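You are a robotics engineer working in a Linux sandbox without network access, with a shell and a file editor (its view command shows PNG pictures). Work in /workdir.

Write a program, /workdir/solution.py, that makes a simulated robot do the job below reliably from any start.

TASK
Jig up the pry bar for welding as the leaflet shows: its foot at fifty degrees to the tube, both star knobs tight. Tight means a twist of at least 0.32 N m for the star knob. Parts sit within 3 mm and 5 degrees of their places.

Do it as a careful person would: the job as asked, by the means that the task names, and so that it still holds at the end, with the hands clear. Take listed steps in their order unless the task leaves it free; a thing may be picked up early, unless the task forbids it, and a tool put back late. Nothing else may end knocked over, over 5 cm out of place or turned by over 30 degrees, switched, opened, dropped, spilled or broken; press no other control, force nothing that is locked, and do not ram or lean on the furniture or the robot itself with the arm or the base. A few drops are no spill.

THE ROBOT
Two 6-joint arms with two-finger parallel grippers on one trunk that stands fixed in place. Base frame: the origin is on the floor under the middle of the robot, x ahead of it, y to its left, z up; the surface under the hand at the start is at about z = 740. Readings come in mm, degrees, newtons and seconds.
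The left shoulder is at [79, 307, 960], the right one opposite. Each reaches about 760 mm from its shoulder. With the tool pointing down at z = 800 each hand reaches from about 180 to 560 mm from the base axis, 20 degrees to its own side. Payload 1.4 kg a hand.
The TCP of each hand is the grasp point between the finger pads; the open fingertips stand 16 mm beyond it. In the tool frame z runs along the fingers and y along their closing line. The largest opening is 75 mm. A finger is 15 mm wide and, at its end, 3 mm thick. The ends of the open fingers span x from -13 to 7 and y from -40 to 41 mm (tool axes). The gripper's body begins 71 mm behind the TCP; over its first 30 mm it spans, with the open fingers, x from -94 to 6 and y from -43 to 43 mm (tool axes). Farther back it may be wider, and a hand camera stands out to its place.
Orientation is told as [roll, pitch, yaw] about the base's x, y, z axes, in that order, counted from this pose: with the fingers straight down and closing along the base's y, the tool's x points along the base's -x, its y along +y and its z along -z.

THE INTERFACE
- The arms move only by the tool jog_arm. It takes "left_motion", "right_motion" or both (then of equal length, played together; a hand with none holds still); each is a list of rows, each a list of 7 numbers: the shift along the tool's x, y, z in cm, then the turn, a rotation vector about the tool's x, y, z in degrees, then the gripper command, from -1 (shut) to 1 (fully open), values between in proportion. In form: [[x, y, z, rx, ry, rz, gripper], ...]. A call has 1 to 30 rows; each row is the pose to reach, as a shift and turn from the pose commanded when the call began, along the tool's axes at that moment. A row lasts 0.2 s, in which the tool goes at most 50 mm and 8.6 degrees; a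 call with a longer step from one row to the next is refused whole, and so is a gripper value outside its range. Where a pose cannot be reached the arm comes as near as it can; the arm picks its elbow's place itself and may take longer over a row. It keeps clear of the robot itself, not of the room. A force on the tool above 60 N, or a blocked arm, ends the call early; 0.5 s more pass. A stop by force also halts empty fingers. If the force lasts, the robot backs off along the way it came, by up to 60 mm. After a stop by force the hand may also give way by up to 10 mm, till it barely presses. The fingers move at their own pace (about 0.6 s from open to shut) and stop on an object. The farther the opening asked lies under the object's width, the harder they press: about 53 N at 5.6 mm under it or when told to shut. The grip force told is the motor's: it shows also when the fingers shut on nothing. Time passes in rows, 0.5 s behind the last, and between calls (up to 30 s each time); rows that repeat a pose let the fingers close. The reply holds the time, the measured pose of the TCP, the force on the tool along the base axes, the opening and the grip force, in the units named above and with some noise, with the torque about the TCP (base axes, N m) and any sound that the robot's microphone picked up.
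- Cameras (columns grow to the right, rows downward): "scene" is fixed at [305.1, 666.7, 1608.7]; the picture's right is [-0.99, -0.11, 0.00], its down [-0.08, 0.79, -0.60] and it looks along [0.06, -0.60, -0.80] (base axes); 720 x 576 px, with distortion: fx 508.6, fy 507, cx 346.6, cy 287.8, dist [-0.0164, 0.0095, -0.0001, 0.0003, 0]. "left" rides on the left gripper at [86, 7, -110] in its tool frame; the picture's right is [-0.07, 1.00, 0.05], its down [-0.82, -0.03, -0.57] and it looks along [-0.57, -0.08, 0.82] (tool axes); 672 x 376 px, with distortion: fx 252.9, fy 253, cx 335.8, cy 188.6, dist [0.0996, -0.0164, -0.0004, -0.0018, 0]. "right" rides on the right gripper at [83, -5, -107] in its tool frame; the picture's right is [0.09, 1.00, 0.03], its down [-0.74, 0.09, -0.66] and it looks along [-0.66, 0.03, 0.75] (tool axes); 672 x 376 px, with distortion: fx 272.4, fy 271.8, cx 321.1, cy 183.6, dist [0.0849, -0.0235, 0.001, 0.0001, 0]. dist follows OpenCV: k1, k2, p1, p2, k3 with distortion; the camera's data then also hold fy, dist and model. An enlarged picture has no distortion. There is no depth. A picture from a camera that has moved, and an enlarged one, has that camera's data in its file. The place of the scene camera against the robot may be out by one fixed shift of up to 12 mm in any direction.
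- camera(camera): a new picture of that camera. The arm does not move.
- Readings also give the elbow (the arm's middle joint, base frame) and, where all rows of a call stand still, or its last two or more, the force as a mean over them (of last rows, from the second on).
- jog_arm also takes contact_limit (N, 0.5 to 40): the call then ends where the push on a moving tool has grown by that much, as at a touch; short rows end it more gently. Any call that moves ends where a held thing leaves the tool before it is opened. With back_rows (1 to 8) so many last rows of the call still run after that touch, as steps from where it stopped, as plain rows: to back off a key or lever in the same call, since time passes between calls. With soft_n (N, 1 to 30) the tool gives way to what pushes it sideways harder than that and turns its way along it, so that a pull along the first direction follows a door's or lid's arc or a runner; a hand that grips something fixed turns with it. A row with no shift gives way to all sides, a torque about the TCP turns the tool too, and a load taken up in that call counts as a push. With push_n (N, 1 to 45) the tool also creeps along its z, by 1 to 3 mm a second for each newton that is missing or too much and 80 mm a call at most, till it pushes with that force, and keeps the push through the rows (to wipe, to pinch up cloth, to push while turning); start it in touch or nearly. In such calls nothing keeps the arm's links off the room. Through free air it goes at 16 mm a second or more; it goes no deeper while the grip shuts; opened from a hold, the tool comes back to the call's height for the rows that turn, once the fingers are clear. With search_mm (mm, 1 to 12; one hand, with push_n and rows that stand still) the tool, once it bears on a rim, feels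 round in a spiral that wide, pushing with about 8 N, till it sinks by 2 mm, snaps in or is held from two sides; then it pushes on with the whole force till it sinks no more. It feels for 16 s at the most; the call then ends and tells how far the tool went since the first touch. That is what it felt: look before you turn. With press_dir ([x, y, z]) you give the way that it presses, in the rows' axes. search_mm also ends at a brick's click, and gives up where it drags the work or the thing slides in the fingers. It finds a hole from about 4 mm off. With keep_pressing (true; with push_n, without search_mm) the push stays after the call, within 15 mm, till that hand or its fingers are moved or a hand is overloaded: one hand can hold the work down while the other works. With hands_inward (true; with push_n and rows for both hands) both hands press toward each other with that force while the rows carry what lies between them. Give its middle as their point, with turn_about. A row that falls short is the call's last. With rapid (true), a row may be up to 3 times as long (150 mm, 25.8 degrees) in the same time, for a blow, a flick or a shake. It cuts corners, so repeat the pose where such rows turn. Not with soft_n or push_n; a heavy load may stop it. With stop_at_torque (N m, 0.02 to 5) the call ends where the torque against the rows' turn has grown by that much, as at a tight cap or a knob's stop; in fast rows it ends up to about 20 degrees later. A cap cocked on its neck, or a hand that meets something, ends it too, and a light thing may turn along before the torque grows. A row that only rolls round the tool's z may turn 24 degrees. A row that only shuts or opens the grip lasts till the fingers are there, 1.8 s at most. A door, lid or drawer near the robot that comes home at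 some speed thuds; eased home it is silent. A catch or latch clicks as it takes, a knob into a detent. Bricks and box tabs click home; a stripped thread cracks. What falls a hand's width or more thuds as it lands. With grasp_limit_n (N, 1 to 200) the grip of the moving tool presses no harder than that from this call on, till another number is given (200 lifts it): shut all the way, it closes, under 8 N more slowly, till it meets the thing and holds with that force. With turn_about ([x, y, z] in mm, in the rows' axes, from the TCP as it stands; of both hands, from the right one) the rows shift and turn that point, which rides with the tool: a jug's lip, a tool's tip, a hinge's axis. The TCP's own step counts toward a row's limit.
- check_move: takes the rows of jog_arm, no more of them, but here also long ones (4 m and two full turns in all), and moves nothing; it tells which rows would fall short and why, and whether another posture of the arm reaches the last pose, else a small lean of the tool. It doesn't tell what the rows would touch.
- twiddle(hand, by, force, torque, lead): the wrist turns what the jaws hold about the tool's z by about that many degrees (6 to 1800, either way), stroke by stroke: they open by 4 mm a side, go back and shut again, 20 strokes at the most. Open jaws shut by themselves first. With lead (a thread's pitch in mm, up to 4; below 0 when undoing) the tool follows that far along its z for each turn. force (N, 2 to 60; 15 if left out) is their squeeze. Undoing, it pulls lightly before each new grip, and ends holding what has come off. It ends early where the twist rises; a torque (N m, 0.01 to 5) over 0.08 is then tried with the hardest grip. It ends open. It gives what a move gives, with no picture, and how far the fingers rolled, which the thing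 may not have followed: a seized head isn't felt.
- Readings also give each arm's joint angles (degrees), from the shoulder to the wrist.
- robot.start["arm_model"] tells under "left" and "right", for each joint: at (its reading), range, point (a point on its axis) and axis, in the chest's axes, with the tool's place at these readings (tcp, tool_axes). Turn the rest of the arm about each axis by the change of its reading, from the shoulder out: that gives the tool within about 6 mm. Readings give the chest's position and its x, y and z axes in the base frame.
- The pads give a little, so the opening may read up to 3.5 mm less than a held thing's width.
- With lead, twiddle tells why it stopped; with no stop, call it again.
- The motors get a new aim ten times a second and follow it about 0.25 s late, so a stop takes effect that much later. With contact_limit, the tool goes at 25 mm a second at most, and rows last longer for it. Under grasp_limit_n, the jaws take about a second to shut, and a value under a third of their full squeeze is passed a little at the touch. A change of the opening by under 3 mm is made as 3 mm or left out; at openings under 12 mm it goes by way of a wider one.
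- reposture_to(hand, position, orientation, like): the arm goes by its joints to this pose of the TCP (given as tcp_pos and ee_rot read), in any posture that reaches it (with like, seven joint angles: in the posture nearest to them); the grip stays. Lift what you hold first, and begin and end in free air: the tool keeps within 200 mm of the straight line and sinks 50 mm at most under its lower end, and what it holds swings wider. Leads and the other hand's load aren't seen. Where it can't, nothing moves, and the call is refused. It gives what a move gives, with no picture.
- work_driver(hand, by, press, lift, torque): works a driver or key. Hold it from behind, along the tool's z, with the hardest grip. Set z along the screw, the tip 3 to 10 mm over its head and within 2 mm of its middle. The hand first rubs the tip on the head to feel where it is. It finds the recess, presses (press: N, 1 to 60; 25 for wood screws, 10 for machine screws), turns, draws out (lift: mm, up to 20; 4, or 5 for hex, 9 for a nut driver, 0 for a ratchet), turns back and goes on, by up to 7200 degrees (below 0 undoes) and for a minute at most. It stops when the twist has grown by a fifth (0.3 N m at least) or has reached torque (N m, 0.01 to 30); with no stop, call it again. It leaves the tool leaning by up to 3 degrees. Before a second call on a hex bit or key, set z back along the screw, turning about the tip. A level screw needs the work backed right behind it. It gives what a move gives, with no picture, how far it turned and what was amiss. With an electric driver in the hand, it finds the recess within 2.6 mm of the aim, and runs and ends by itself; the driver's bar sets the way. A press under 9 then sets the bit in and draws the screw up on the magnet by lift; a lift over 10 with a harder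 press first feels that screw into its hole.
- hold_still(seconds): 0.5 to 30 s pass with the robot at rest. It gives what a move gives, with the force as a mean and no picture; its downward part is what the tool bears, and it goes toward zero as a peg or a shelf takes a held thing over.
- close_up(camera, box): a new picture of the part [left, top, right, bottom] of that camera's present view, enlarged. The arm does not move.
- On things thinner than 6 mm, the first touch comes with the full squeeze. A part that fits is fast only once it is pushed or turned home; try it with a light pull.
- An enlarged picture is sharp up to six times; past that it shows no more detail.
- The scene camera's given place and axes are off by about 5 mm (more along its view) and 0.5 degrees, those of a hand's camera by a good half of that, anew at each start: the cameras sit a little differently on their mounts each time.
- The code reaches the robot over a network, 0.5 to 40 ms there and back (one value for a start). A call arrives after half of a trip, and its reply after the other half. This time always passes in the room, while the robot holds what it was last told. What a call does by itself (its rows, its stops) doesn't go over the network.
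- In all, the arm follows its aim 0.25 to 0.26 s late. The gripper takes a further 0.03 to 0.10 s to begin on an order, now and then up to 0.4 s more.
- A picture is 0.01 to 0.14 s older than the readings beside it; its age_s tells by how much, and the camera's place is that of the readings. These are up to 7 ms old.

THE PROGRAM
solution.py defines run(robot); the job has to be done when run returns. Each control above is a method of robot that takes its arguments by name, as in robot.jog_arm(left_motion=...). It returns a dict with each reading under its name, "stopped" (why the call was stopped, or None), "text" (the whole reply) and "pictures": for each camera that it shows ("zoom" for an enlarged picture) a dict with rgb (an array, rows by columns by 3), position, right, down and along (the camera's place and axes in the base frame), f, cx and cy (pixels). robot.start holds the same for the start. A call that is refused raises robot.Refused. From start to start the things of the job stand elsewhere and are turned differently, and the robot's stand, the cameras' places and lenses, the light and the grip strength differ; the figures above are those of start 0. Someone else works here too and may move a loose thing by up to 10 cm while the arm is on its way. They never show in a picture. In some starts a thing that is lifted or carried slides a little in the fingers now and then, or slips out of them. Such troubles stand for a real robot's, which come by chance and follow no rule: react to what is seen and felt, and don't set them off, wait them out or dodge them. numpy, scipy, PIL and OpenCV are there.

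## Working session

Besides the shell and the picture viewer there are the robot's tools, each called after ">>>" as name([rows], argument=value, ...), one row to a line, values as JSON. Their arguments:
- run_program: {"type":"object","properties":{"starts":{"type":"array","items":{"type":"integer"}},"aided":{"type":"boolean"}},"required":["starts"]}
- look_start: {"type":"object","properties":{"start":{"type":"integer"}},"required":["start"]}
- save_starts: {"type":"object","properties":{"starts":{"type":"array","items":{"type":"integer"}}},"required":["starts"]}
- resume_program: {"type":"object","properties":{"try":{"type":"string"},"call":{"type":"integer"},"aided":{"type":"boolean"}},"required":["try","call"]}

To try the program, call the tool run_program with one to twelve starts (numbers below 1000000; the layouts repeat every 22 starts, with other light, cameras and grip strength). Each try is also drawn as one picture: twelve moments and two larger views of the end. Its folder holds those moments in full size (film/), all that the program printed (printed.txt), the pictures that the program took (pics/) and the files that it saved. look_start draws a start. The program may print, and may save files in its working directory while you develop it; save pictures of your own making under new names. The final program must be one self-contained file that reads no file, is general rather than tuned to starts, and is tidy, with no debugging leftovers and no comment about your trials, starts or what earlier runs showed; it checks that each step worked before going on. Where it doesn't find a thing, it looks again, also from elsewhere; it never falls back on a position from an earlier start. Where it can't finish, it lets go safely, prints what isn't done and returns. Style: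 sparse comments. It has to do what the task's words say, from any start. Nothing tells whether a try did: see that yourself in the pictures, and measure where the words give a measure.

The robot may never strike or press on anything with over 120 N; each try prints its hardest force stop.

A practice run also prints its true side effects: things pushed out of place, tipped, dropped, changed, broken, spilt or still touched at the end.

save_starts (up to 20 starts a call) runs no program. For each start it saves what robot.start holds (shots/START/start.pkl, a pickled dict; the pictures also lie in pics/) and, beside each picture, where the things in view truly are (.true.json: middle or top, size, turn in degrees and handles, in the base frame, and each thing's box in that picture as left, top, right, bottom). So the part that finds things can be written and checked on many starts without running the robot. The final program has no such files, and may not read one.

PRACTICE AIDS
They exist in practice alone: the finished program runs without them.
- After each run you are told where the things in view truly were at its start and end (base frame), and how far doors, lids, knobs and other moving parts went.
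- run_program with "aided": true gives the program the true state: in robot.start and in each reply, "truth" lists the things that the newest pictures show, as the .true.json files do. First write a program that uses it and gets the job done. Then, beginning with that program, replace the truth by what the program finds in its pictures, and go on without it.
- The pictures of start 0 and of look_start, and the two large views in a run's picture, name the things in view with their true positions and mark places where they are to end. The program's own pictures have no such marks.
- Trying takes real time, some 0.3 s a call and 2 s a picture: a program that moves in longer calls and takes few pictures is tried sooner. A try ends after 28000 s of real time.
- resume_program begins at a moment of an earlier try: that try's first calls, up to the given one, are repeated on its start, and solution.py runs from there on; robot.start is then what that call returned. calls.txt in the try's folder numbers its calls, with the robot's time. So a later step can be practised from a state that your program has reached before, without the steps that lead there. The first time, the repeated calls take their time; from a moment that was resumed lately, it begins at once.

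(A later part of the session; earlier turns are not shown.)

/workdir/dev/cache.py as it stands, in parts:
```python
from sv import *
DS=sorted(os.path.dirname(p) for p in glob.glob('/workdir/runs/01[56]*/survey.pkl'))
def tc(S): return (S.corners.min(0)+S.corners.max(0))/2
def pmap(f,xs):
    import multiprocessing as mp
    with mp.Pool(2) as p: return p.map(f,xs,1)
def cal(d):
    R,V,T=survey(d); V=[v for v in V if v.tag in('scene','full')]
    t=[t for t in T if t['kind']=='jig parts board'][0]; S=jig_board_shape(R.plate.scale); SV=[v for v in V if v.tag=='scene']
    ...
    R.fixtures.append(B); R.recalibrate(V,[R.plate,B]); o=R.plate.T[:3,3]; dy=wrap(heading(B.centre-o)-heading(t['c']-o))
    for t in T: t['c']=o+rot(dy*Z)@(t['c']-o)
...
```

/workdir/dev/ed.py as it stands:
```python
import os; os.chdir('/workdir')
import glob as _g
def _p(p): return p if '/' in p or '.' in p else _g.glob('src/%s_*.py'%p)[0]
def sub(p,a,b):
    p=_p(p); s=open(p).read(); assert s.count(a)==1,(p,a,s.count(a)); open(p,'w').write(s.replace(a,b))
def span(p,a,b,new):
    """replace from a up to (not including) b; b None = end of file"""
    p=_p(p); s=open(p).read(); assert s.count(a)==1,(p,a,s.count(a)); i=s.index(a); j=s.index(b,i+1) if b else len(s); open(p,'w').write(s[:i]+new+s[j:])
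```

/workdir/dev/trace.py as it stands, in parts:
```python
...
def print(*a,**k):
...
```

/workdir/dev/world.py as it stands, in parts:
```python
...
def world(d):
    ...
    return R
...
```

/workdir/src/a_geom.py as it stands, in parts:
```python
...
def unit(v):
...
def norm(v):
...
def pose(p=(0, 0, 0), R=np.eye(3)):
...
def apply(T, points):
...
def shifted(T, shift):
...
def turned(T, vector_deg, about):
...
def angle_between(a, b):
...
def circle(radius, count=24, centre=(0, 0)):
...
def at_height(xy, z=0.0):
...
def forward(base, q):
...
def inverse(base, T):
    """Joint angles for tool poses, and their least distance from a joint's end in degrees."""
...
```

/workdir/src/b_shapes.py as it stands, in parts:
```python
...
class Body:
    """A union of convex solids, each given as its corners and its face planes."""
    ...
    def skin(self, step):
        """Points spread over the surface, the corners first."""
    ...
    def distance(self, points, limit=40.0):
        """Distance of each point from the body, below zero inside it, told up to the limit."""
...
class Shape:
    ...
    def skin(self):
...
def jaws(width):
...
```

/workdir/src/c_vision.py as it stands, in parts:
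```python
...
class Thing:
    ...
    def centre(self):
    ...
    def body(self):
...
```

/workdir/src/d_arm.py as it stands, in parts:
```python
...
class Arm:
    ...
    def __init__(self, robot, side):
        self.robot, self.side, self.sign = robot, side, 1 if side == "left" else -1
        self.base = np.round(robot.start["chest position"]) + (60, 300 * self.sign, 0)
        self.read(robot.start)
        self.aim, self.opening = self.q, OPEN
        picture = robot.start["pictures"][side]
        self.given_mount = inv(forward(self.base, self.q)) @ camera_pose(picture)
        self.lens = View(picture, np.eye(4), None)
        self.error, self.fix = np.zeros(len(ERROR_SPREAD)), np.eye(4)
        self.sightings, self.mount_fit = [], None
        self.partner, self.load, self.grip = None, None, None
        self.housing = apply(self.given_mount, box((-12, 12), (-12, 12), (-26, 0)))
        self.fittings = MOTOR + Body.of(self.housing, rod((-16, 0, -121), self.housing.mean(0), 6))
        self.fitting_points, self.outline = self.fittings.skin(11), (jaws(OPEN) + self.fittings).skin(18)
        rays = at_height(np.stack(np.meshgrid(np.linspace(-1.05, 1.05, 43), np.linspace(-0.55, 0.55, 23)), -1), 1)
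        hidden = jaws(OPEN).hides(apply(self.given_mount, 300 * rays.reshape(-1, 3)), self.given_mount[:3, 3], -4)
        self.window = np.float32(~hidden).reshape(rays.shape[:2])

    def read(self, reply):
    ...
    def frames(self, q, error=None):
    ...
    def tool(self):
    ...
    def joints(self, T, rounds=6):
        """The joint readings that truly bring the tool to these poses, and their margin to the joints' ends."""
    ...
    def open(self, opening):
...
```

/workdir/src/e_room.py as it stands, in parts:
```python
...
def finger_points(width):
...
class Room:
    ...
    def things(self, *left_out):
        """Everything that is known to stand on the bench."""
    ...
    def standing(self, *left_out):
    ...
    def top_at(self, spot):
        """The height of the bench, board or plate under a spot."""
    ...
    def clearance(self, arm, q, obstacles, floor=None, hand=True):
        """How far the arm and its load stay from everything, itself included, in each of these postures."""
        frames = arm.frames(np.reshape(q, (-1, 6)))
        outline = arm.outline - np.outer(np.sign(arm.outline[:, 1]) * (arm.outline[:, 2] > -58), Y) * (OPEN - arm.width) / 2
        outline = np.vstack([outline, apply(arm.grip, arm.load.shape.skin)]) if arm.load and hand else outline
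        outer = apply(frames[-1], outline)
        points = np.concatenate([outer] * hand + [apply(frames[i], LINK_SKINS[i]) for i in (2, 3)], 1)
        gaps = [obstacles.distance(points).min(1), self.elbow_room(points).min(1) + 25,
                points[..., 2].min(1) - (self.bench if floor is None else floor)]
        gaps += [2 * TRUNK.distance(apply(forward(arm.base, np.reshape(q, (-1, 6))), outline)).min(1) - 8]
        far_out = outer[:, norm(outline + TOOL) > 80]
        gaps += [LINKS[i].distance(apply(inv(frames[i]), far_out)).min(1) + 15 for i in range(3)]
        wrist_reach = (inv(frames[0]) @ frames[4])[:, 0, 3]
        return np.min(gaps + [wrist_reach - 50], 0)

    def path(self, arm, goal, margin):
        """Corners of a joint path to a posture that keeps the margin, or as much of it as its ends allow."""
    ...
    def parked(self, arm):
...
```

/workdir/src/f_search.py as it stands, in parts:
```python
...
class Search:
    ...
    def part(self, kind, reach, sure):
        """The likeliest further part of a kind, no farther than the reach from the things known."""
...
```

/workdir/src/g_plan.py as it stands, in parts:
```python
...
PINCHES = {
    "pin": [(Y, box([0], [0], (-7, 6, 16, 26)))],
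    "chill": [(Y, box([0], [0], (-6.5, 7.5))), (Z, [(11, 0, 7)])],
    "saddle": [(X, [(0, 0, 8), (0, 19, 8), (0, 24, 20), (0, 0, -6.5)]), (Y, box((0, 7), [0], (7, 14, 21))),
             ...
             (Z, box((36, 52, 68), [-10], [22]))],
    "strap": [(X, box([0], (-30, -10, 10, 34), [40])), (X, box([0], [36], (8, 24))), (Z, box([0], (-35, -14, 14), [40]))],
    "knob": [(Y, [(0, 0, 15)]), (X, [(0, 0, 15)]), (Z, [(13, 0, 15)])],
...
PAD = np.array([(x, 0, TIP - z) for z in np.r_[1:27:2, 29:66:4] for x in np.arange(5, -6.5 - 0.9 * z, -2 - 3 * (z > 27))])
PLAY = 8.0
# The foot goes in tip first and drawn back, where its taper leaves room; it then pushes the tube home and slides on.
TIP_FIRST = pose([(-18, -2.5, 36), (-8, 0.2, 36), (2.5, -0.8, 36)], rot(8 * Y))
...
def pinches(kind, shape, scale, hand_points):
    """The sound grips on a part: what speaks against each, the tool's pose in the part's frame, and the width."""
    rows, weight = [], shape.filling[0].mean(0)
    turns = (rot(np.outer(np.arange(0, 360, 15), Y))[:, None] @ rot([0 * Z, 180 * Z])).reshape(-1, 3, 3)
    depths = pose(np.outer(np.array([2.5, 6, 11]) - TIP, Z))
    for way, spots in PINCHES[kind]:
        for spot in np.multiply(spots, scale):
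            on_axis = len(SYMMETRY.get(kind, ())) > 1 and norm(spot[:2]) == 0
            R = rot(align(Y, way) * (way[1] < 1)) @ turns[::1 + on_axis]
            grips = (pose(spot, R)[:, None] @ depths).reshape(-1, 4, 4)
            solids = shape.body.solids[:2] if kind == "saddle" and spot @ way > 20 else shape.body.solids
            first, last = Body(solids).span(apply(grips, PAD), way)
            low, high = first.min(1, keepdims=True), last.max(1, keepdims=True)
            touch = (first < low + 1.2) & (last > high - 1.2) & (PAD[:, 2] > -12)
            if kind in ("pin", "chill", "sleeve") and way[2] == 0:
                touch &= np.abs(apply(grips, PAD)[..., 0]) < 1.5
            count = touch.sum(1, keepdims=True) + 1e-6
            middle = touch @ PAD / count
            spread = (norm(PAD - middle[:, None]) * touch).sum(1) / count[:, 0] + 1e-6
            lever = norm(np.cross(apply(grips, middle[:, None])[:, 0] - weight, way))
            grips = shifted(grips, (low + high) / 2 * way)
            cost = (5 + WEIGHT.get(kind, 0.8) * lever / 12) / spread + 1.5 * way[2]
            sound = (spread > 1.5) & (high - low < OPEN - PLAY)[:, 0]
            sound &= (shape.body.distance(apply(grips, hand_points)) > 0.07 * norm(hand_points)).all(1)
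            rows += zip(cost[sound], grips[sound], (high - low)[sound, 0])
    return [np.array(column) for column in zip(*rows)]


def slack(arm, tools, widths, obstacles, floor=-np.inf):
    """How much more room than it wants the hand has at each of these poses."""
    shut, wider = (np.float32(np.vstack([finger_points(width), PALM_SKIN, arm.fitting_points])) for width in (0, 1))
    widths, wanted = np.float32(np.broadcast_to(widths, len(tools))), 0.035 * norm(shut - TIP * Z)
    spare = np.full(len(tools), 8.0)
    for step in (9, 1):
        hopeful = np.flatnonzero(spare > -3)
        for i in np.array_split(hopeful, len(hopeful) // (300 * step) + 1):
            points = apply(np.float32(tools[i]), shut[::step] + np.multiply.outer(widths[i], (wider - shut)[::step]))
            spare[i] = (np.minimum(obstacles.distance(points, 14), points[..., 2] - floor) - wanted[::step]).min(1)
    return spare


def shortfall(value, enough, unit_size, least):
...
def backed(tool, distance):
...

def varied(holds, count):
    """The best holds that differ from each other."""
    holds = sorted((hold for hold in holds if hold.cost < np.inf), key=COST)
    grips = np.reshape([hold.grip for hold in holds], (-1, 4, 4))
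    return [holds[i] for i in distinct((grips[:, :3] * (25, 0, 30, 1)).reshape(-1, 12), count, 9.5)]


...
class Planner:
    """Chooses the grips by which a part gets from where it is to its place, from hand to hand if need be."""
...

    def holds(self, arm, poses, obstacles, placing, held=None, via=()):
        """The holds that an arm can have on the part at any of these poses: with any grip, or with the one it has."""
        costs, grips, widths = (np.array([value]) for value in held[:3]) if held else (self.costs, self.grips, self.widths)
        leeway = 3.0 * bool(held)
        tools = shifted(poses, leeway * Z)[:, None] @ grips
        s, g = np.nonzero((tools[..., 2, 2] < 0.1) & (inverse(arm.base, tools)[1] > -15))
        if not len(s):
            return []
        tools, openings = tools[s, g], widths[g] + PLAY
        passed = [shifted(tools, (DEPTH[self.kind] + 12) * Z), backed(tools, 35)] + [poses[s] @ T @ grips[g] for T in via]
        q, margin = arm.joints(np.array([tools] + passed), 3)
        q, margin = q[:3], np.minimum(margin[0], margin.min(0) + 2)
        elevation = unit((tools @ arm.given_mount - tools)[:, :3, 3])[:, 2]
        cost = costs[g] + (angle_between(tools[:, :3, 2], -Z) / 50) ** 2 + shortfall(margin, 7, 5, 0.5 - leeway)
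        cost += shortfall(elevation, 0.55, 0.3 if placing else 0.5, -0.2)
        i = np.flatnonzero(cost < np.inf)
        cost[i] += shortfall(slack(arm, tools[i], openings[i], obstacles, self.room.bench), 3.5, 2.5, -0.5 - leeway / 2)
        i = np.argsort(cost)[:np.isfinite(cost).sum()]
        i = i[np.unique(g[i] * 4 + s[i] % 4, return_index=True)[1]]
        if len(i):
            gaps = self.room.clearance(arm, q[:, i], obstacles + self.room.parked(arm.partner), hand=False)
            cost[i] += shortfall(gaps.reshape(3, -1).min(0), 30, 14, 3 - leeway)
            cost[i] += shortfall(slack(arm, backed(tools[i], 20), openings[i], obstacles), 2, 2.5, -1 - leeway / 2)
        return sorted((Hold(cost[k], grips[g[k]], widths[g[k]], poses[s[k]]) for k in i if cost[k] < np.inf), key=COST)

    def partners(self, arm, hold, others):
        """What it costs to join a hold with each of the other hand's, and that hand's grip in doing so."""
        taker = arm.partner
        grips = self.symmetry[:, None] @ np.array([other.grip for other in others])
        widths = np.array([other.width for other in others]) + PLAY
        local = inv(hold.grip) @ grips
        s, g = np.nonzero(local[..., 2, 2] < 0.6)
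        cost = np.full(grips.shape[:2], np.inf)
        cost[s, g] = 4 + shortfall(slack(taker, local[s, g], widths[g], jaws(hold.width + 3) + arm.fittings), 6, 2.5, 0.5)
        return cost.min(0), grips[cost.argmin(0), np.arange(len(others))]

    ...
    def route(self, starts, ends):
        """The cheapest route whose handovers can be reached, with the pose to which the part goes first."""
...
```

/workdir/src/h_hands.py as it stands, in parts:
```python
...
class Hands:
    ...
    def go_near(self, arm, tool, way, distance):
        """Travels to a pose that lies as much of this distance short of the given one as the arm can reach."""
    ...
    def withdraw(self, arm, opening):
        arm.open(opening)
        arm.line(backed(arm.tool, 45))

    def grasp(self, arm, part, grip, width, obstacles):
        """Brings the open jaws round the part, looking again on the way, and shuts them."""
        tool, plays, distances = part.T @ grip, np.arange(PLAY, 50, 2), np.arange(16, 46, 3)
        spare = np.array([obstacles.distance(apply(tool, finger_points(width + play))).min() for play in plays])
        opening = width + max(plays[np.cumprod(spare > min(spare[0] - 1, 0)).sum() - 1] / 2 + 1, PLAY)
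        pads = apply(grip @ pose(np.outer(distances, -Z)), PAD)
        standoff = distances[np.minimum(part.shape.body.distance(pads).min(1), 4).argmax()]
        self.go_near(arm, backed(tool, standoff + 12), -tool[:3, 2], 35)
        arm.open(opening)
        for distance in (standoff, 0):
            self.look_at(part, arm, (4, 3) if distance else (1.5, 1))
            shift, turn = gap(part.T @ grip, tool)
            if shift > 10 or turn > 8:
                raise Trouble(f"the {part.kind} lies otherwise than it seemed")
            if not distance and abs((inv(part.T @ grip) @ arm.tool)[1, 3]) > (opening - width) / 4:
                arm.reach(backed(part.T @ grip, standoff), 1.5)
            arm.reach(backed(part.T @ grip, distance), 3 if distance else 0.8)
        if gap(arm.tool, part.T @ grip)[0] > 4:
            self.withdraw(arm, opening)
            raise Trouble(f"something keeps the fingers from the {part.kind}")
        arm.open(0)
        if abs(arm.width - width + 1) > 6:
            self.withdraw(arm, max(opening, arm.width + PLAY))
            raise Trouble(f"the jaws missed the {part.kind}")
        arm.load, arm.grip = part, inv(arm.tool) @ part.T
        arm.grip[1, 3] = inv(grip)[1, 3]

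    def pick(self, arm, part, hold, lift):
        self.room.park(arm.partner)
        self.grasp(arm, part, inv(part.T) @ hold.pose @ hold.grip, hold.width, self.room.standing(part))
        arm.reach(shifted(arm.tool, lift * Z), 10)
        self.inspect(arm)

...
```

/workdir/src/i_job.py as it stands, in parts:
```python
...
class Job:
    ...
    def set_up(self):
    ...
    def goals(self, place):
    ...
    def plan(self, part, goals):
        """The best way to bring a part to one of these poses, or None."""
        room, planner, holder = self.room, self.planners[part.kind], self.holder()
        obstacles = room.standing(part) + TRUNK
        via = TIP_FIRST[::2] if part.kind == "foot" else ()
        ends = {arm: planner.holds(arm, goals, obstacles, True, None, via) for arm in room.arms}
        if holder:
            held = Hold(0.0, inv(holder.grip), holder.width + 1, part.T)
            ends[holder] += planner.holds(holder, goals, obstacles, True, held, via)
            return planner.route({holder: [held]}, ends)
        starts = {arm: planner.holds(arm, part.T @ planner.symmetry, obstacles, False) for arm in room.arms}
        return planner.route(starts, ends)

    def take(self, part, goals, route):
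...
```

```bash
cd /workdir; cat > /tmp/e4.py <<'E'
exec(open('/workdir/dev/ed.py').read())
sub('g','''    "pin": [(Y, box([0], [0], (-7, 6, 16, 26)))],''','''    "pin": [(Y, box([0], [0], (-7, 6, 16, 26))), (Z, [(0, 0, 9)])],''')
sub('g','''(X, box([0], [36], (8, 24))), (Z, box([0], (-35, -14, 14), [40]))],''','''(X, box([0], [36], (8, 24))), (Y, [(0, 36, 14)]),
              (Z, box([0], (-35, -14, 14), [40])), *[(rot(a * Y) @ X, box([0], (-8, 8), [40])) for a in (-24, 24)]],''')
sub('g','''            cost = (5 + WEIGHT.get(kind, 0.8) * lever / 12) / spread + 1.5 * way[2]
''','''            cost = (5 + WEIGHT.get(kind, 0.8) * lever / 12) / spread + {0: 0, 1: 1.5}.get(way[2], EDGE_GRIP_COST)
''')
sub('g','''PLAY = 8.0
''','''PLAY, EDGE_GRIP_COST = 8.0, 7.0
# Where no grip can be reached, the jaws may close askew by these turns.
SKEWS = np.vstack([at_height(circle(angle, 8))[:, [0, 2, 1]] for angle in (12, 22, 32)])
''')
span('g','    def holds(self, arm','    def partners(self','''    def rate(self, arm, tools, widths, obstacles, placing, leeway=0.0, via=()):
        """What speaks against each of these tool poses; only the best of those that are alike get a finite cost."""
        costs = np.full(len(tools), np.inf)
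        i = np.flatnonzero((tools[:, 2, 2] < 0.1) & (inverse(arm.base, tools)[1] > -15))
        if not len(i):
            return costs
        tools, openings = tools[i], widths[i] + PLAY
        passed = [shifted(tools, (DEPTH[self.kind] + 12) * Z), backed(tools, 35)] + [each[i] for each in via]
        q, margin = arm.joints(np.array([tools] + passed), 3)
        q, margin = q[:3], np.minimum(margin[0], margin.min(0) + 2)
        elevation = unit((tools @ arm.given_mount - tools)[:, :3, 3])[:, 2]
        cost = (angle_between(tools[:, :3, 2], -Z) / 50) ** 2 + shortfall(margin, 7, 5, 0.5 - leeway)
        cost += shortfall(elevation, 0.55, 0.3 if placing else 0.5, -0.2)
        k = np.flatnonzero(cost < np.inf)
        cost[k] += shortfall(slack(arm, tools[k], openings[k], obstacles, self.room.bench), 3.5, 2.5, -0.5 - leeway / 2)
        k = np.flatnonzero(cost < np.inf)
        for k in np.array_split(k, len(k) // 300 + 1)[:len(k)]:
            gaps = self.room.clearance(arm, q[:, k], obstacles + self.room.parked(arm.partner), hand=False)
            cost[k] += shortfall(gaps.reshape(3, -1).min(0), 30, 14, 3 - leeway)
            cost[k] += shortfall(slack(arm, backed(tools[k], 20), openings[k], obstacles), 2, 2.5, -1 - leeway / 2)
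        costs[i] = cost
        return costs

    def holds(self, arm, poses, obstacles, placing, held=None, via=()):
        """The holds that an arm can have on the part at any of these poses: with any grip, or with the one it has."""
        costs, grips, widths = (np.array([value]) for value in held[:3]) if held else (self.costs, self.grips, self.widths)
        s, g = np.indices((len(poses), len(grips))).reshape(2, -1)
        leeway = 3.0 * bool(held)
        cost = costs[g] + self.rate(arm, shifted(poses, leeway * Z)[s] @ grips[g], widths[g], obstacles, placing, leeway,
                                    [poses[s] @ T @ grips[g] for T in via])
        return [Hold(cost[k], grips[g[k]], widths[g[k]], poses[s[k]]) for k in cheapest(cost, g * 4 + s % 4)]

    def skew_holds(self, arm, part, obstacles):
        """Holds in which the jaws close askew on a lying part, with the poses into which they may turn it."""
        poses = (part.T @ self.symmetry)[::1 + (len(self.symmetry) > 6)]
        s, g, k = np.indices((len(poses), len(self.grips), len(SKEWS))).reshape(3, -1)
        tools = poses[s] @ self.grips[g] @ turned(np.eye(4), SKEWS, (TIP - 6) * Z)[k]
        i = np.flatnonzero((tools[:, 2, 2] < -0.3) & (inverse(arm.base, tools)[1] > -15) & (self.costs[g] < 5))
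        i = i[arm.joints(tools[i], 2)[1] > 0] if len(i) else i
        i = self.room.rng.permutation(i)[:4000]
        low, high = jaw_span(part.shape, inv(part.T) @ tools[i])
        tools, widths, g = tools[i] @ pose(np.outer(low + high, Y / 2)), high - low, g[i]
        cost = self.costs[g] + 2 + norm(SKEWS[k[i]]) / 6
        cost[(widths > OPEN - PLAY) | (widths < self.widths[g] - 1)] = np.inf
        i = np.flatnonzero(cost < np.inf)
        cost[i] += self.rate(arm, tools[i], widths[i], obstacles + part.body, False)
        return [Hold(cost[k], self.grips[g[k]], widths[k], tools[k] @ inv(self.grips[g[k]])) for k in cheapest(cost, g)]

''')
sub('g','''        """What speaks against each of these tool poses; only the best of those that are alike get a finite cost."""''','''        """What speaks against each of these tool poses."""''')
sub('g','''def slack(arm, tools''','''def jaw_span(shape, grips):
    """How far a part reaches to either side between the fingers."""
    x, y, z = np.moveaxis(apply(np.float32(inv(grips)), shape.skin), -1, 0)
    between = (z < TIP + 1.5) & (x < 7.5) & (x > -8.5 - 0.9 * (TIP - z))
    return np.where(between, y, 99).min(-1), np.where(between, y, -99).max(-1)


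def slack(arm, tools''')
sub('g','''def varied(holds''','''def cheapest(costs, groups):
    """The index of the lowest finite cost of each group, in the order of their costs."""
    order = np.argsort(costs)[:np.isfinite(costs).sum()]
    return order[np.sort(np.unique(groups[order], return_index=True)[1])]


def varied(holds''')
E
python3 /tmp/e4.py; cd dev; cat > t10.py <<'E'
from world import *
def go(d):
    R=world(d); out=[]; done=[]; t0=time.time(); J=Job.__new__(Job); J.room=R; J.filled={}; J.set_up(); t1=time.time()
    for step in STEPS:
        step=list(step)
        while step:
            o=[(r,p,pl) for pl in step for p in R.parts if p.kind==pl.kind and p not in done and (r:=J.plan(p,J.goals(pl)))]
            if not o:
                out+=['NO-'+pl.kind for pl in step]
                for pl in step:
                    for p in [p for p in R.parts if p.kind==pl.kind and p not in done][:1]: p.T=J.goals(pl)[0]; done.append(p)
                break
            r,p,pl=J.first_of(o) if hasattr(J,'first_of') else min(o,key=lambda o:o[0].cost); h=r.legs[0][1]; sk=gap(h.pose,p.T@J.planners[p.kind].symmetry)[1].min()
            out.append('%s:%s%.0f%s'%(p.kind[:2],''.join(a.side[0] for a,_ in r.legs),r.cost,'/%.0f'%sk if sk>3 else '')); p.T=J.goals(pl)[0]; done.append(p); step.remove(pl)
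    return d[-2:]+' '+' '.join(out)+' %.0f+%.0fs'%(t1-t0,time.time()-t1)
print('\n'.join(pmap(go,[d for d in DS if d[-2:] in sys.argv[1:]] or DS)))
E
cat > /tmp/e5.py <<'E'
exec(open('/workdir/dev/ed.py').read())
sub('i','''        return planner.route(starts, ends)
''','''        route = planner.route(starts, ends)
        if route and route.legs[0][1].cost < 9:
            return route
        return planner.route({arm: starts[arm] + planner.skew_holds(arm, part, obstacles) for arm in room.arms}, ends)
''')
E
python3 /tmp/e5.py; time python3 t10.py 44 46 49 50 51 57 62 64 67
```

```text
44 sa:r1 ch:r6 sa:rl7 pi:r2 pi:l2 pi:r6 bl:rl13/12 tu:lr12 sl:l6 fo:l12 st:rlr11 st:rlr11 kn:l2 kn:l3 2+25s
46 sa:l4 sa:rl6 ch:r18/7 pi:l2 pi:r2 pi:r2 bl:rl9 tu:l4 sl:l4 fo:l8 st:rl11 st:rlrl17 kn:l2 kn:l2 1+36s
49 ch:r6 sa:r7 sa:rlrl17 pi:l2 pi:r2 pi:l8 bl:r2 tu:l5 sl:l4 fo:l9 st:rlr13 st:rlr19 kn:l3 kn:l6 2+31s
50 sa:l2 sa:l8 ch:l10 pi:l2 pi:l3 pi:lr9 bl:r9 tu:lrl13 sl:l4 fo:l8 st:l9 st:rl24/32 kn:l2 kn:l2 1+22s
51 sa:r4 sa:r7 NO-chill pi:r6 pi:rl8 pi:rl10 bl:rlr13 tu:l5 sl:l4 fo:lrl20 st:r6 st:rlrl17 kn:l2 kn:l3 1+20s
57 sa:r4 ch:r6 sa:r8 pi:r2 pi:r7 pi:rl9 bl:r6 tu:l4 sl:l4 fo:lrl18 st:r6 st:rl7 kn:l2 NO-knob 1+31s
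62 ch:r4 sa:l4 sa:r4 pi:rl7 pi:r6 NO-pin bl:r2 tu:l10 sl:lr8 fo:l10 st:l14 st:rlrl17 kn:l6 NO-knob 1+29s
64 sa:l2 sa:l7 ch:l9 pi:l2 pi:l2 pi:l6 bl:lrl14 tu:lrl13 sl:l4 fo:l11 st:l6 st:rl19 kn:l2 kn:l6 1+22s
67 sa:l1 sa:r4 ch:r10 pi:r2 pi:r2 pi:l2 bl:r3 tu:l4 sl:l4 fo:lr23/22 st:r7 st:rlrl17 kn:l2 kn:l2 1+26s
real	2m22.107s
user	3m34.759s
sys	0m1.332s
```

```bash
cd /workdir/dev; cat > why.py <<'E'
"""why.py NN kind: what keeps each part of that kind from being picked"""
from world import *
d=[d for d in DS if d[-2:]==sys.argv[1]][0]; R=world(d); k=sys.argv[2]; pl=Planner(R,k)
gone=sys.argv[3:]; R.parts=[p for p in R.parts if p.kind not in gone]
for p in [p for p in R.parts if p.kind==k]:
    print(k,p.centre.round(),'tilt',round(angle_between(p.T[:3,2],Z)),'low',(apply(p.T,p.shape.corners)[:,2].min()-R.top_at(p.centre)).round(1),'bench',round(R.bench),[round(norm((p.centre-a.base-a.error[6:9])[:2])) for a in R.arms])
    for arm in R.arms:
        T=((p.T@pl.symmetry)[:,None]@pl.grips).reshape(-1,4,4); W=np.tile(pl.widths,len(pl.symmetry))
        i=np.flatnonzero((T[:,2,2]<.1)&(inverse(arm.base,T)[1]>-25))
        if not len(i): continue
        T,W=T[i],W[i]; q,m=arm.joints(T); sl=slack(arm,T,W+PLAY,R.standing(p)+TRUNK,R.bench); m2=arm.joints(shifted(T,(DEPTH[k]+12)*Z))[1]
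        sc=np.minimum(np.minimum(m,m2+2)-.5,sl+.5)
        for j in np.argsort(-sc)[:3]:
            pts=apply(T[j],np.vstack([finger_points(W[j]+PLAY),PALM_SKIN,arm.fitting_points])); t=min(R.things(p),key=lambda t:t.body.distance(pts).min())
            print('  ',arm.side,'m %.1f %.1f slack %.1f lean %d'%(m[j],m2[j],sl[j],angle_between(T[j,:3,2],-Z)),q[j].round(),t.kind,apply(inv(T[j]),pts[t.body.distance(pts).argmin()]).round())
E
python3 why.py 51 chill saddle; python3 why.py 46 chill saddle; python3 why.py 62 pin saddle chill; python3 why.py 62 knob tube sleeve foot
```

```text
chill [ 639. -237.  761.] tilt 1 low -14.0 bench 739 [784, 577]
   left m -12.8 -8.7 slack -24.7 lean 89 [-49. 111.  13. -34. -38. -91.] plate [-94.  11. -86.]
   left m -12.5 -8.4 slack -24.7 lean 89 [-49. 111.  13. -34. -38. -91.] plate [-94.  11. -86.]
   left m -13.5 -9.4 slack -24.7 lean 89 [-49. 111.  13. -34. -39. -91.] plate [-94.  11. -86.]
   right m 14.0 13.0 slack -0.7 lean 29 [10. 66. 52. 38. 18. 32.] board [  6. -22.  15.]
   right m 7.4 5.9 slack -0.7 lean 29 [11. 72. 39. 50. 24. 47.] board [ 6. 22. 15.]
   right m 17.2 16.4 slack -0.7 lean 29 [ 9. 63. 58. 31. 11. 17.] board [  6. -22.  15.]
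chill [627. -52. 762.] tilt 1 low -12.7 bench 738 [676, 619]
   left m -0.1 -0.9 slack -0.7 lean 45 [-31.  84.  24.  29.   7.   4.] board [ 6. 22. 15.]
   left m -0.2 -1.0 slack -0.6 lean 44 [-33.  84.  23.  29.  -5.  -8.] board [ 6. 22. 15.]
   left m -2.0 -3.0 slack -3.1 lean 44 [-33.  86.  20.  31.  -5.  -8.] board [ 6. 22. 15.]
   right m 21.8 21.4 slack -0.6 lean 44 [28. 57. 75. -2. 17. 15.] board [ 6. 22. 15.]
   right m 17.3 16.7 slack -0.6 lean 44 [30. 61. 66.  8. 29. 30.] board [ 6. 22. 15.]
   right m 6.6 5.6 slack -0.6 lean 44 [32. 71. 46. 27. 38. 46.] board [ 6. 22. 15.]
pin [ 270. -194.  766.] tilt 90 low -0.0 bench 737 [522, 229]
   left m 16.1 14.8 slack 4.8 lean 15 [-70.  60.  57.  46.   5.  29.] board [  6. -17.  15.]
   left m 29.2 28.4 slack 3.6 lean 30 [-66.  48.  83.  20.  14.  30.] board [  6. -17.  15.]
   left m 5.4 3.4 slack 2.0 lean 20 [-76.  71.  38.  61. -18.  24.] board [ -6. -17.  15.]
   right m 22.6 25.2 slack 4.6 lean 16 [ 31.   2. 152.  11.  -9. -47.] board [ 6. 17. 15.]
   right m 7.6 7.6 slack 4.6 lean 16 [  8.   0. 163.   6. -14. 110.] board [ -7. -17.  15.]
   right m 13.5 16.4 slack 3.6 lean 30 [ 20.  -4. 161.   0. -24. -56.] board [ 6. 17. 15.]
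pin [ 294. -177.  765.] tilt 90 low -0.6 bench 737 [516, 259]
   left m 39.7 39.3 slack 3.4 lean 45 [-54.  41. 103.   0.  33.  30.] board [ 6. 13. 15.]
   left m 45.3 45.0 slack 1.0 lean 46 [-58.  37. 115. -16.  21.  34.] board [  6. -13.  15.]
   left m 32.9 32.4 slack 0.3 lean 47 [-51.  48.  90.  17.  43.  28.] board [ 6. 13. 15.]
   right m 49.1 48.2 slack 6.2 lean 1 [ 40.  25. 122.  34.  -4. -41.] board [ -7. -13.  15.]
   right m 40.9 43.0 slack 5.4 lean 14 [ 33.  16. 134.  20. -14. -46.] board [  6. -13.  15.]
   right m 39.8 35.1 slack 5.2 lean 15 [ 44.  36. 109.  48.   5. -36.] board [ -6. -13.  15.]
pin [ 201. -399.  746.] tilt 90 low -1.1 bench 737 [700, 157]
   left m -8.6 -8.6 slack -3.1 lean 45 [-74.  92.   7.  40.  24.  15.] pin [ 112.   16. -126.]
   left m -8.6 -8.6 slack -9.1 lean 45 [-74.  93.   7.  39.  24.  15.] board [  98.   -7. -103.]
   left m -10.9 -11.3 slack -3.0 lean 45 [-74.  92.   6.  40.  24.  15.] board [  98.   -7. -103.]
   right m 17.5 19.0 slack 3.8 lean 15 [  7.  13. 157.  19.  12. -70.] board [-30. -18. -12.]
   right m 41.5 41.7 slack 2.9 lean 29 [-66.  33. 134.  38. -16.  35.] plate [-7. 14. 15.]
   right m 29.2 30.5 slack 2.4 lean 18 [-10.  18. 146.  35.  -2. -87.] board [-30. -18. -12.]
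knob [811. 240. 763.] tilt 1 low -0.4 bench 737 [741, 921]
   left m -6.5 -6.1 slack -10.6 lean 60 [-2. 93. 15. 12.  8. -0.] board [  96.   -9. -123.]
   left m -5.0 -5.0 slack -10.8 lean 60 [-2. 93. 15. 12.  8. -0.] board [ 103.   16. -131.]
   left m -10.7 -10.4 slack -11.2 lean 60 [ -8.  93.  14.  16. -23. -19.] plate [  93.   -9. -138.]
knob [719. 301. 765.] tilt 0 low 1.3 bench 737 [647, 889]
   left m 11.3 10.8 slack 6.2 lean 44 [ -3.  71.  46.  21. -20. -26.] board [ 6. 28. 15.]
   left m 10.5 10.0 slack 6.2 lean 44 [ -2.  72.  45.  22. -19. -25.] board [ 6. 28. 15.]
   left m 15.1 14.8 slack 6.2 lean 45 [ 2. 68. 54. 13.  5.  0.] board [ 6. 25. 15.]
```

```bash
cd /workdir/dev; python3 - <<'E'
exec(open('/workdir/dev/ed.py').read())
sub('g','"chill": [(Y, box([0], [0], (-6.5, 7.5))), (Z','"chill": [(Y, box([0], [0], (-6.5, 7.5, 11))), (Z')
E
cat > /tmp/q4.py <<'E'
import sys; sys.path.insert(0,'/workdir/dev')
from world import *
d=[d for d in DS if d[-2:]=='62'][0]; R=world(d); k='pin'; pl=Planner(R,k)
for p in [p for p in R.parts if p.kind==k]:
  print(p.centre,[ (a.side,[round(h.cost,1) for h in pl.holds(a,p.T@pl.symmetry,R.standing(p)+TRUNK,False)[:3]],[round(h.cost,1) for h in pl.skew_holds(a,p,R.standing(p)+TRUNK)[:3]]) for a in R.arms])
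arm=R.arms[1]
T=((p.T@pl.symmetry)[:,None]@pl.grips).reshape(-1,4,4); W=np.tile(pl.widths,len(pl.symmetry))
i=np.flatnonzero((T[:,2,2]<.1)&(inverse(arm.base,T)[1]>3)); T,W=T[i],W[i]; sl=slack(arm,T,W+PLAY,R.standing(p)+TRUNK,R.bench); T,W,sl=T[sl>-.5],W[sl>-.5],sl[sl>-.5]
print(p.T[:3,2])
for t,w,s in list(zip(T,W,sl))[::max(1,len(T)//16)]:
    q,m=arm.joints(np.array([t,shifted(t,25*Z),backed(t,35)])); fr=arm.frames(q)
    print(round(w),round(s,1),q[0].round(),m.round(),R.clearance(arm,q,R.standing(p)+TRUNK,hand=False).round(),TRUNK.distance(apply(forward(arm.base,q),arm.outline)).min(1).round(),(inv(fr[0])@fr[4])[:,0,3].round(),slack(arm,backed(t[None],20),w+PLAY,R.standing(p)+TRUNK))
print(arm.error[6:9],arm.width)
E
python3 /tmp/q4.py
```

```text
[ 269.72 -194.45  765.9 ] [('left', [np.float64(2.5), np.float64(3.0), np.float64(3.3)], [np.float64(5.9), np.float64(6.1), np.float64(6.4)]), ('right', [np.float64(1.9), np.float64(2.0), np.float64(2.2)], [np.float64(5.7), np.float64(5.8), np.float64(6.1)])]
[ 294.48 -177.33  765.31] [('left', [np.float64(4.1), np.float64(5.2), np.float64(5.9)], [np.float64(6.9), np.float64(6.9), np.float64(6.9)]), ('right', [np.float64(2.0), np.float64(2.0), np.float64(2.1)], [np.float64(6.1), np.float64(6.1), np.float64(6.3)])]
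[ 201.21 -399.34  745.95] [('left', [], []), ('right', [], [])]
[-0.24 -0.97  0.01]
21 -0.3 [-46.  26. 138.  38.  -4.  60.] [37. 37. 40.] [-28. -43. -25.] [-10. -18.  -8.] [230. 230. 244.] [6.17]
21 -0.1 [-25.  16. 145.  34.  18.  78.] [30. 31. 34.] [-37. -28.  -4.] [-14. -10.   2.] [208. 208. 217.] [6.17]
21 1.3 [-38.  19. 142.  35.   7.  67.] [33. 34. 37.] [-33. -37. -16.] [-13. -15.  -4.] [221. 221. 231.] [6.17]
21 -0.2 [-49.  27. 136.  39.  -3.  57.] [39. 39. 39.] [-34. -37. -21.] [-13. -15.  -6.] [237. 238. 251.] [6.17]
21 -0.0 [-28.  16. 145.  33.  18.  75.] [30. 32. 34.] [-35. -33.  -8.] [-13. -12.   0.] [210. 210. 219.] [6.17]
21 1.3 [-40.  20. 141.  35.   7.  65.] [34. 35. 38.] [-37. -34. -21.] [-14. -13.  -6.] [225. 225. 235.] [6.17]
21 -0.1 [-51.  28. 135.  40.  -2.  55.] [40. 41. 39.] [-39. -42. -26.] [-16. -17.  -9.] [243. 244. 257.] [6.17]
21 0.0 [-31.  16. 145.  32.  19.  73.] [30. 32. 35.] [-35. -34. -13.] [-13. -13.  -2.] [213. 213. 221.] [6.17]
21 1.4 [-43.  20. 140.  35.   8.  62.] [35. 36. 39.] [-37. -39. -17.] [-14. -16.  -5.] [230. 230. 240.] [6.17]
21 -0.0 [-52.  28. 133.  41.  -2.  54.] [42. 41. 38.] [-44. -38. -22.] [-18. -15.  -7.] [250. 250. 264.] [6.17]
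21 2.9 [-66.  33. 134.  38. -16.  35.] [41. 42. 40.] [-70. -70. -88.] [ -2. -12.   2.] [246. 247. 261.] [6.17]
21 -0.2 [-66.  33. 134.  38. -17.  35.] [41. 41. 41.] [-68. -68. -87.] [ -0. -10.   1.] [245. 245. 260.] [6.17]
21 0.5 [-73.  30. 140.  30. -25.  23.] [35. 35. 39.] [ -86.  -86. -108.] [  1. -10.  -1.] [227. 227. 239.] [6.17]
12 1.2 [ -24.   17.  144.   39.  -13. -100.] [18. 18. 17.] [-32. -26. -10.] [-12.  -9.  -1.] [207. 207. 219.] [6.17]
12 2.4 [-10.  18. 146.  35.  -2. -87.] [29. 31. 31.] [-23. -20.  -1.] [-8. -6.  3.] [203. 203. 214.] [6.17]
12 0.9 [  2.  24. 145.  34.   8. -75.] [30. 31. 35.] [-18. -17.   8.] [-5. -5.  8.] [205. 205. 218.] [6.17]
21 -0.0 [ -27.   18.  143.   40.  -11. -103.] [15. 15. 13.] [-36. -33. -16.] [-14. -12.  -4.] [209. 210. 222.] [6.17]
21 1.2 [-14.  18. 146.  35.  -1. -91.] [27. 27. 28.] [-30. -27.  -5.] [-11.  -9.   1.] [202. 203. 214.] [6.17]
21 -0.3 [ -1.  23. 146.  33.  10. -78.] [29. 30. 34.] [-24. -23.   2.] [-8. -7.  5.] [201. 202. 214.] [6.11]
21 0.0 [ -30.   18.  143.   40.  -10. -106.] [12. 12. 11.] [-36. -38. -22.] [-14. -15.  -7.] [212. 212. 225.] [6.17]
21 1.3 [-17.  18. 146.  35.  -0. -93.] [25. 25. 25.] [-35. -32. -10.] [-13. -12.  -1.] [202. 203. 214.] [6.17]
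21 -0.4 [ -4.  23. 146.  32.  11. -81.] [29. 30. 33.] [-29. -28.  -3.] [-10. -10.   2.] [199. 200. 212.] [6.17]
21 0.1 [ -33.   19.  142.   41.   -9. -108.] [10. 10.  9.] [-36. -39. -17.] [-14. -16.  -4.] [215. 215. 229.] [6.17]
21 1.4 [-20.  18. 146.  35.   1. -96.] [22. 22. 22.] [-40. -37. -15.] [-16. -14.  -3.] [203. 204. 215.] [6.17]
21 -0.1 [ -7.  22. 147.  31.  12. -84.] [28. 29. 32.] [-34. -32.  -7.] [-13. -12.   0.] [198. 198. 210.] [5.06]
12 -0.0 [ -9.   3. 160.  20.  -1. -86.] [15. 17. 19.] [-44. -45. -43.] [-18. -19. -17.] [157. 157. 160.] [1.11]
12 -0.3 [ -9.   4. 160.  18.  -1. -86.] [15. 17. 18.] [-37. -49. -43.] [-14. -20. -18.] [157. 157. 159.] [0.91]
12 3.8 [  7.  13. 157.  19.  12. -70.] [18. 19. 21.] [-36. -44. -36.] [-14. -18. -14.] [165. 166. 171.] [6.17]
12 0.7 [  6.  14. 158.  17.  12. -70.] [17. 19. 21.] [-29. -51. -37.] [-11. -21. -14.] [165. 165. 171.] [6.17]
21 1.2 [  2.  12. 159.  17.  12. -74.] [16. 18. 20.] [-36. -47. -42.] [-14. -20. -17.] [161. 162. 167.] [3.54]
21 0.6 [  2.  13. 159.  16.  12. -74.] [16. 17. 19.] [-30. -51. -43.] [-11. -21. -17.] [161. 161. 166.] [3.12]
[ 12.37 -10.19  -8.66] 75.0
```

```bash
cd /workdir/dev; python3 - <<'E'
exec(open('/workdir/dev/ed.py').read())
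sub('e','''        outline = arm.outline - np.outer(np.sign(arm.outline[:, 1]) * (arm.outline[:, 2] > -58), Y) * (OPEN - arm.width) / 2
''','''        outline = arm.outline - arm.jaw_travel * (OPEN - (arm.width if hand else 40))
''')
sub('d','''        self.fitting_points, self.outline = self.fittings.skin(11), (jaws(OPEN) + self.fittings).skin(18)
''','''        fingers, rest = Body(jaws(OPEN).solids[:-1]).skin(18), (PALM + self.fittings).skin(18)
        self.fitting_points, self.outline = self.fittings.skin(11), np.vstack([fingers, rest])
        self.jaw_travel = np.vstack([np.sign(fingers) * Y / 2, 0 * rest])
''')
sub('h','''        self.go_near(arm, backed(tool, standoff + 12), -tool[:3, 2], 35)
        arm.open(opening)
''','''        arm.open(opening)
        self.go_near(arm, backed(tool, standoff + 12), -tool[:3, 2], 35)
''')
sub('h','hold.width, self.room.standing(part))','hold.width, self.room.standing(part) + TRUNK)')
E
python3 /tmp/q4.py | head -3; python3 t10.py 46 51 62 44;  sed -n '1,164p' ../src/f_search.py
```

```text
[ 269.72 -194.45  765.9 ] [('left', [np.float64(1.9), np.float64(2.1), np.float64(2.9)], [np.float64(5.8), np.float64(6.1), np.float64(6.2)]), ('right', [np.float64(1.7), np.float64(1.9), np.float64(2.1)], [np.float64(5.7), np.float64(5.8), np.float64(5.9)])]
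[ 294.48 -177.33  765.31] [('left', [np.float64(4.1), np.float64(5.2), np.float64(5.9)], [np.float64(6.9), np.float64(6.9), np.float64(6.9)]), ('right', [np.float64(2.0), np.float64(2.0), np.float64(2.1)], [np.float64(6.1), np.float64(6.1), np.float64(6.3)])]
[ 201.21 -399.34  745.95] [('left', [], []), ('right', [np.float64(4.5), np.float64(4.6), np.float64(6.7)], [np.float64(8.2), np.float64(13.4)])]
44 sa:r1 ch:r6 sa:rl7 pi:r2 pi:l2 pi:r6 bl:rl14/12 tu:lr12 sl:l6 fo:l12 st:rlr11 st:rlr11 kn:l2 kn:l3 1+21s
46 sa:l4 sa:rl6 ch:r10 pi:l2 pi:r2 pi:r2 bl:rl9 tu:l4 sl:l4 fo:l8 st:rl11 st:rlrl17 kn:l2 kn:l2 1+28s
51 sa:r4 ch:r6 sa:r7 pi:r6 pi:rl8 pi:rl10 bl:rlr13 tu:l5 sl:l4 fo:lrl20 st:r6 st:rlrl17 kn:l2 kn:l3 1+18s
62 ch:r4 sa:l4 sa:r4 pi:r7 pi:r7 pi:rl9 bl:r2 tu:l10 sl:lr8 fo:l10 st:l14 st:rlrl17 kn:l6 NO-knob 1+21s


# ------------------------------------------------------------ finding things

MERIT, SUPPORT = operator.attrgetter("merit"), operator.attrgetter("support")


def best_views(views, centre, radius, cover, count=6):
    """The pictures that show a place best, each from another side."""
    spots = centre + at_height(np.vstack([circle(radius, 6), circle(radius / 2, 6)]))
    ranked, chosen = [], []
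    for view in views:
        inside, ray = view.inside(view.project(spots), 6), view.eye - centre
        if inside.any():
            seen = inside & ~(cover + view.robot_body).hides(spots + 25 * unit(ray), view.eye)
            ranked.append((seen.mean() * min(view.f / norm(ray), 1.6) * min(unit(ray)[2] / 0.6, 1) ** 2, view, inside))
    for quality, view, inside in sorted(ranked, key=lambda row: -row[0]):
        shown = np.any([inside & False] + [other for earlier, other in chosen if norm(earlier.eye - view.eye) < 3], 0)
        if quality > 0.2 and (inside & ~shown).mean() > 0.2:
            chosen.append((view, inside))
    return [view for view, _ in chosen[:count]]


def plausible(shape, floor, known, centre):
    """A penalty for poses that sink into something or hang in the air."""
    near = known.between(centre, centre + Z, shape.radius + 60)
    probes = shape.skin[distinct(shape.skin, 30, shape.radius / 2.5)]

    def penalty(poses):
        points = apply(poses, probes)
        lowest = np.minimum(points[..., 2] - floor, near.distance(points, 20)).min(1)
        return 0.02 * np.maximum(-lowest - 3, 0) + 0.005 * np.clip(lowest - 5, 0, 15)

    return penalty


def resting_poses(room, shape, spot, leeway, count):
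    """Random poses near a spot, most of them lying flat on whatever is there."""
    rng = room.rng
    rests, tilts = (np.array(column) for column in zip(*shape.rests))
    R = rests[rng.choice(len(rests), count, p=tilts / tilts.sum()), :3, :3]
    R[::4], R[1::4] = rot(rng.normal(0, 300, (len(R[::4]), 3))), np.eye(3)
    R[::3] = rot(rng.normal(0, 10, (len(R[::3]), 3))) @ R[::3]
    R = rot(rng.uniform(0, 360, (count, 1)) * Z) @ R
    poses = pose(spot + rng.normal(0, leeway, (count, 3)) - R @ shape.centre, R)
    lowest = (poses[:, 2, :3] @ shape.corners.T).min(1) + poses[:, 2, 3]
    poses[1::2, 2, 3] += room.top_at(spot) - lowest[1::2]
    return poses


def match(room, kind, shape, poses, views, known):
    """The best fit of a thing that can be reached from some rough poses; its merit tells how sure it is."""
    centres = apply(poses, [shape.centre])[:, 0]
    spot, turn = centres.mean(0), min(300 / shape.radius, 10)
    leeway = 15 + np.percentile(norm(centres - spot), 90)
    gallery = Gallery(kind, shape, spot, best_views(views, spot, shape.radius, known), known, leeway)
    penalty = plausible(shape, room.bench, known, spot)
    stages = [(70, 25, 3.5, 1.3 * turn), (35, 30, 2.5, turn), (16, 40, 1.6, 0.7 * turn), (8, 50, 1, 0.4 * turn),
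              (3, 60, 0.6, 0.25 * turn)]
    poses, scores = climb(lambda tried: gallery.score(tried) - penalty(tried), poses, stages, room.rng, shape)
    things = [Thing(kind, shape, T) for T in poses]
    for thing, score in zip(things, scores):
        if score > max(0.12, 0.85 * scores[0]):
            near = best_views(views, thing.centre, shape.radius, known)
            fit = Fit([thing], near, known, slack=1.0)
            thing.T = fit.T
            sunk = (known.distance(apply(fit.T, shape.filling[0][:100])) < -2).mean()
            support = fit.found.sum() / (fit.expected.sum() + 0.6 * shape.aspects[3].mean())
            thing.merit = support + 0.4 * min(score, 0.5) - 2 * sunk - max(0.3 - thing.paint_share(near, known), 0)
    return max(things, key=MERIT)


KIT = {"block": 1, "strap": 2, "saddle": 2, "pin": 3, "tube": 1, "knob": 2, "chill": 1, "foot": 1, "sleeve": 1}


class Search:
    """Looks for things in some pictures of a part of the bench."""

    def __init__(self, room, views, area=AREA):
        self.room, self.views = room, views
        low, high = at_height(area[0], room.bench - 4), at_height(area[1], room.bench + 104)
        self.evidence = Evidence(views, low, high, room.leaflet.body)
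        for thing in room.things(room.leaflet):
            self.evidence.explain(thing)

    def within(self, reach, height=-9.0):
        """A test for spots that lie over or near the things known so far."""
        known, bench = self.room.standing(self.room.leaflet), self.room.bench

        def test(spots):
            near = known.distance(at_height(spots[:, :2], bench + 10), reach + 1) < reach
            return near & (np.minimum(known.distance(spots, 15), spots[:, 2] - bench) > height) if height > 0 else near

        return test

    def proposals(self, kind, shape, reach):
        """Sets of rough poses: at blobs of the thing's colour, at dark holes, and along level edges."""
        room, evidence, wanted = self.room, self.evidence, self.within(reach)
        if kind in COLOURS:
            for spot in evidence.blobs(COLOURS[kind], shape.radius, wanted, 10):
                yield resting_poses(room, shape, spot, 3 + shape.radius / 7, int(4 * shape.radius ** 2))
        if shape.mouths:
            for spot in evidence.blobs(hollow, 14, self.within(reach, 10), 20):
                R = rot(room.rng.normal(0, 6, (2000, 3))) @ rot(room.rng.uniform(0, 360, (2000, 1)) * Z)
                yield pose(spot + room.rng.normal(0, (1.5, 1.5, 4), (2000, 3)) - R @ shape.mouths[1], R)
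        rests = [T for T, tilt in shape.rests if tilt > 12] + [np.eye(4)]
        flips = turned(np.eye(4), np.array([0 * X, 180 * X, 180 * Y, 180 * Z]), shape.centre)
        for T in evidence.level_poses(shape, rests, room.bench + np.r_[-4, 45], wanted, 12, room.rng):
            yield T @ flips
        if kind not in COLOURS:
            for spot in evidence.blobs(dusky, min(shape.radius, 50), self.within(reach, 10), 8):
                yield resting_poses(room, shape, spot, 3 + shape.radius / 7, 15000)

    def part(self, kind, reach, sure):
        """The likeliest further part of a kind, no farther than the reach from the things known."""
        room, shape = self.room, self.room.shapes[kind]
        best, known = Thing(kind, shape, room.plate.T), room.standing()
        for poses in self.proposals(kind, shape, reach):
            thing = match(room, kind, shape, poses, self.views, known)
            if 0.45 < thing.merit < 0.85:
                again = match(room, kind, shape, resting_poses(room, shape, thing.centre, 7, 6000), self.views, known)
                thing = max(thing, again, key=MERIT)
            best = max(best, thing, key=MERIT)
            if best.merit > sure:
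                break
        return best

    def board(self, shapes, sure):
        """Finds a board, of one of these shapes, that lies flat on the bench."""
        room, known = self.room, self.room.standing()
        for _ in range(3):
            found = []
            for shape in shapes:
                heights = room.bench + np.r_[-6, 6]
                seeds = self.evidence.level_poses(shape, [np.eye(4)], heights, self.within(400), 4, room.rng)
                for T, turn in itertools.product(seeds, (0, 180)):
                    board = Thing("board", shape, pose(at_height(T[:2, 3], room.bench)) @ spin(heading(T[:3, 0]) + turn))
                    views = best_views(self.views, board.centre, 120, known)
                    fit = Fit([board], views, known, FLAT, (10, 5, 2), [3.0 * bool(view.arm) for view in views])
                    board.T, board.merit = fit.T, fit.found.sum() / (fit.expected.sum() + 1000)
                    found += [board] * int(board.merit > sure)
            if found:
                return self.accept(max(found, key=MERIT), room.fixtures)
        return None

    def accept(self, thing, among):
        among.append(thing)
        self.evidence.explain(thing)
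        return thing

    def parts(self, sure):
        """Adds the missing parts that it is sure of; returns the best guesses for the others."""
        guesses = []
        for reach in (150, 400):
            guesses = []
            for kind in missing_kinds(self.room):
                if not any(guess.kind == kind for guess in guesses):
                    thing = self.part(kind, reach, sure)
                    self.accept(thing, self.room.parts) if thing.merit > sure else guesses.append(thing)
        return guesses


def missing_kinds(room):
    return [kind for kind, count in KIT.items() for _ in range(count - sum(part.kind == kind for part in room.parts))]
```

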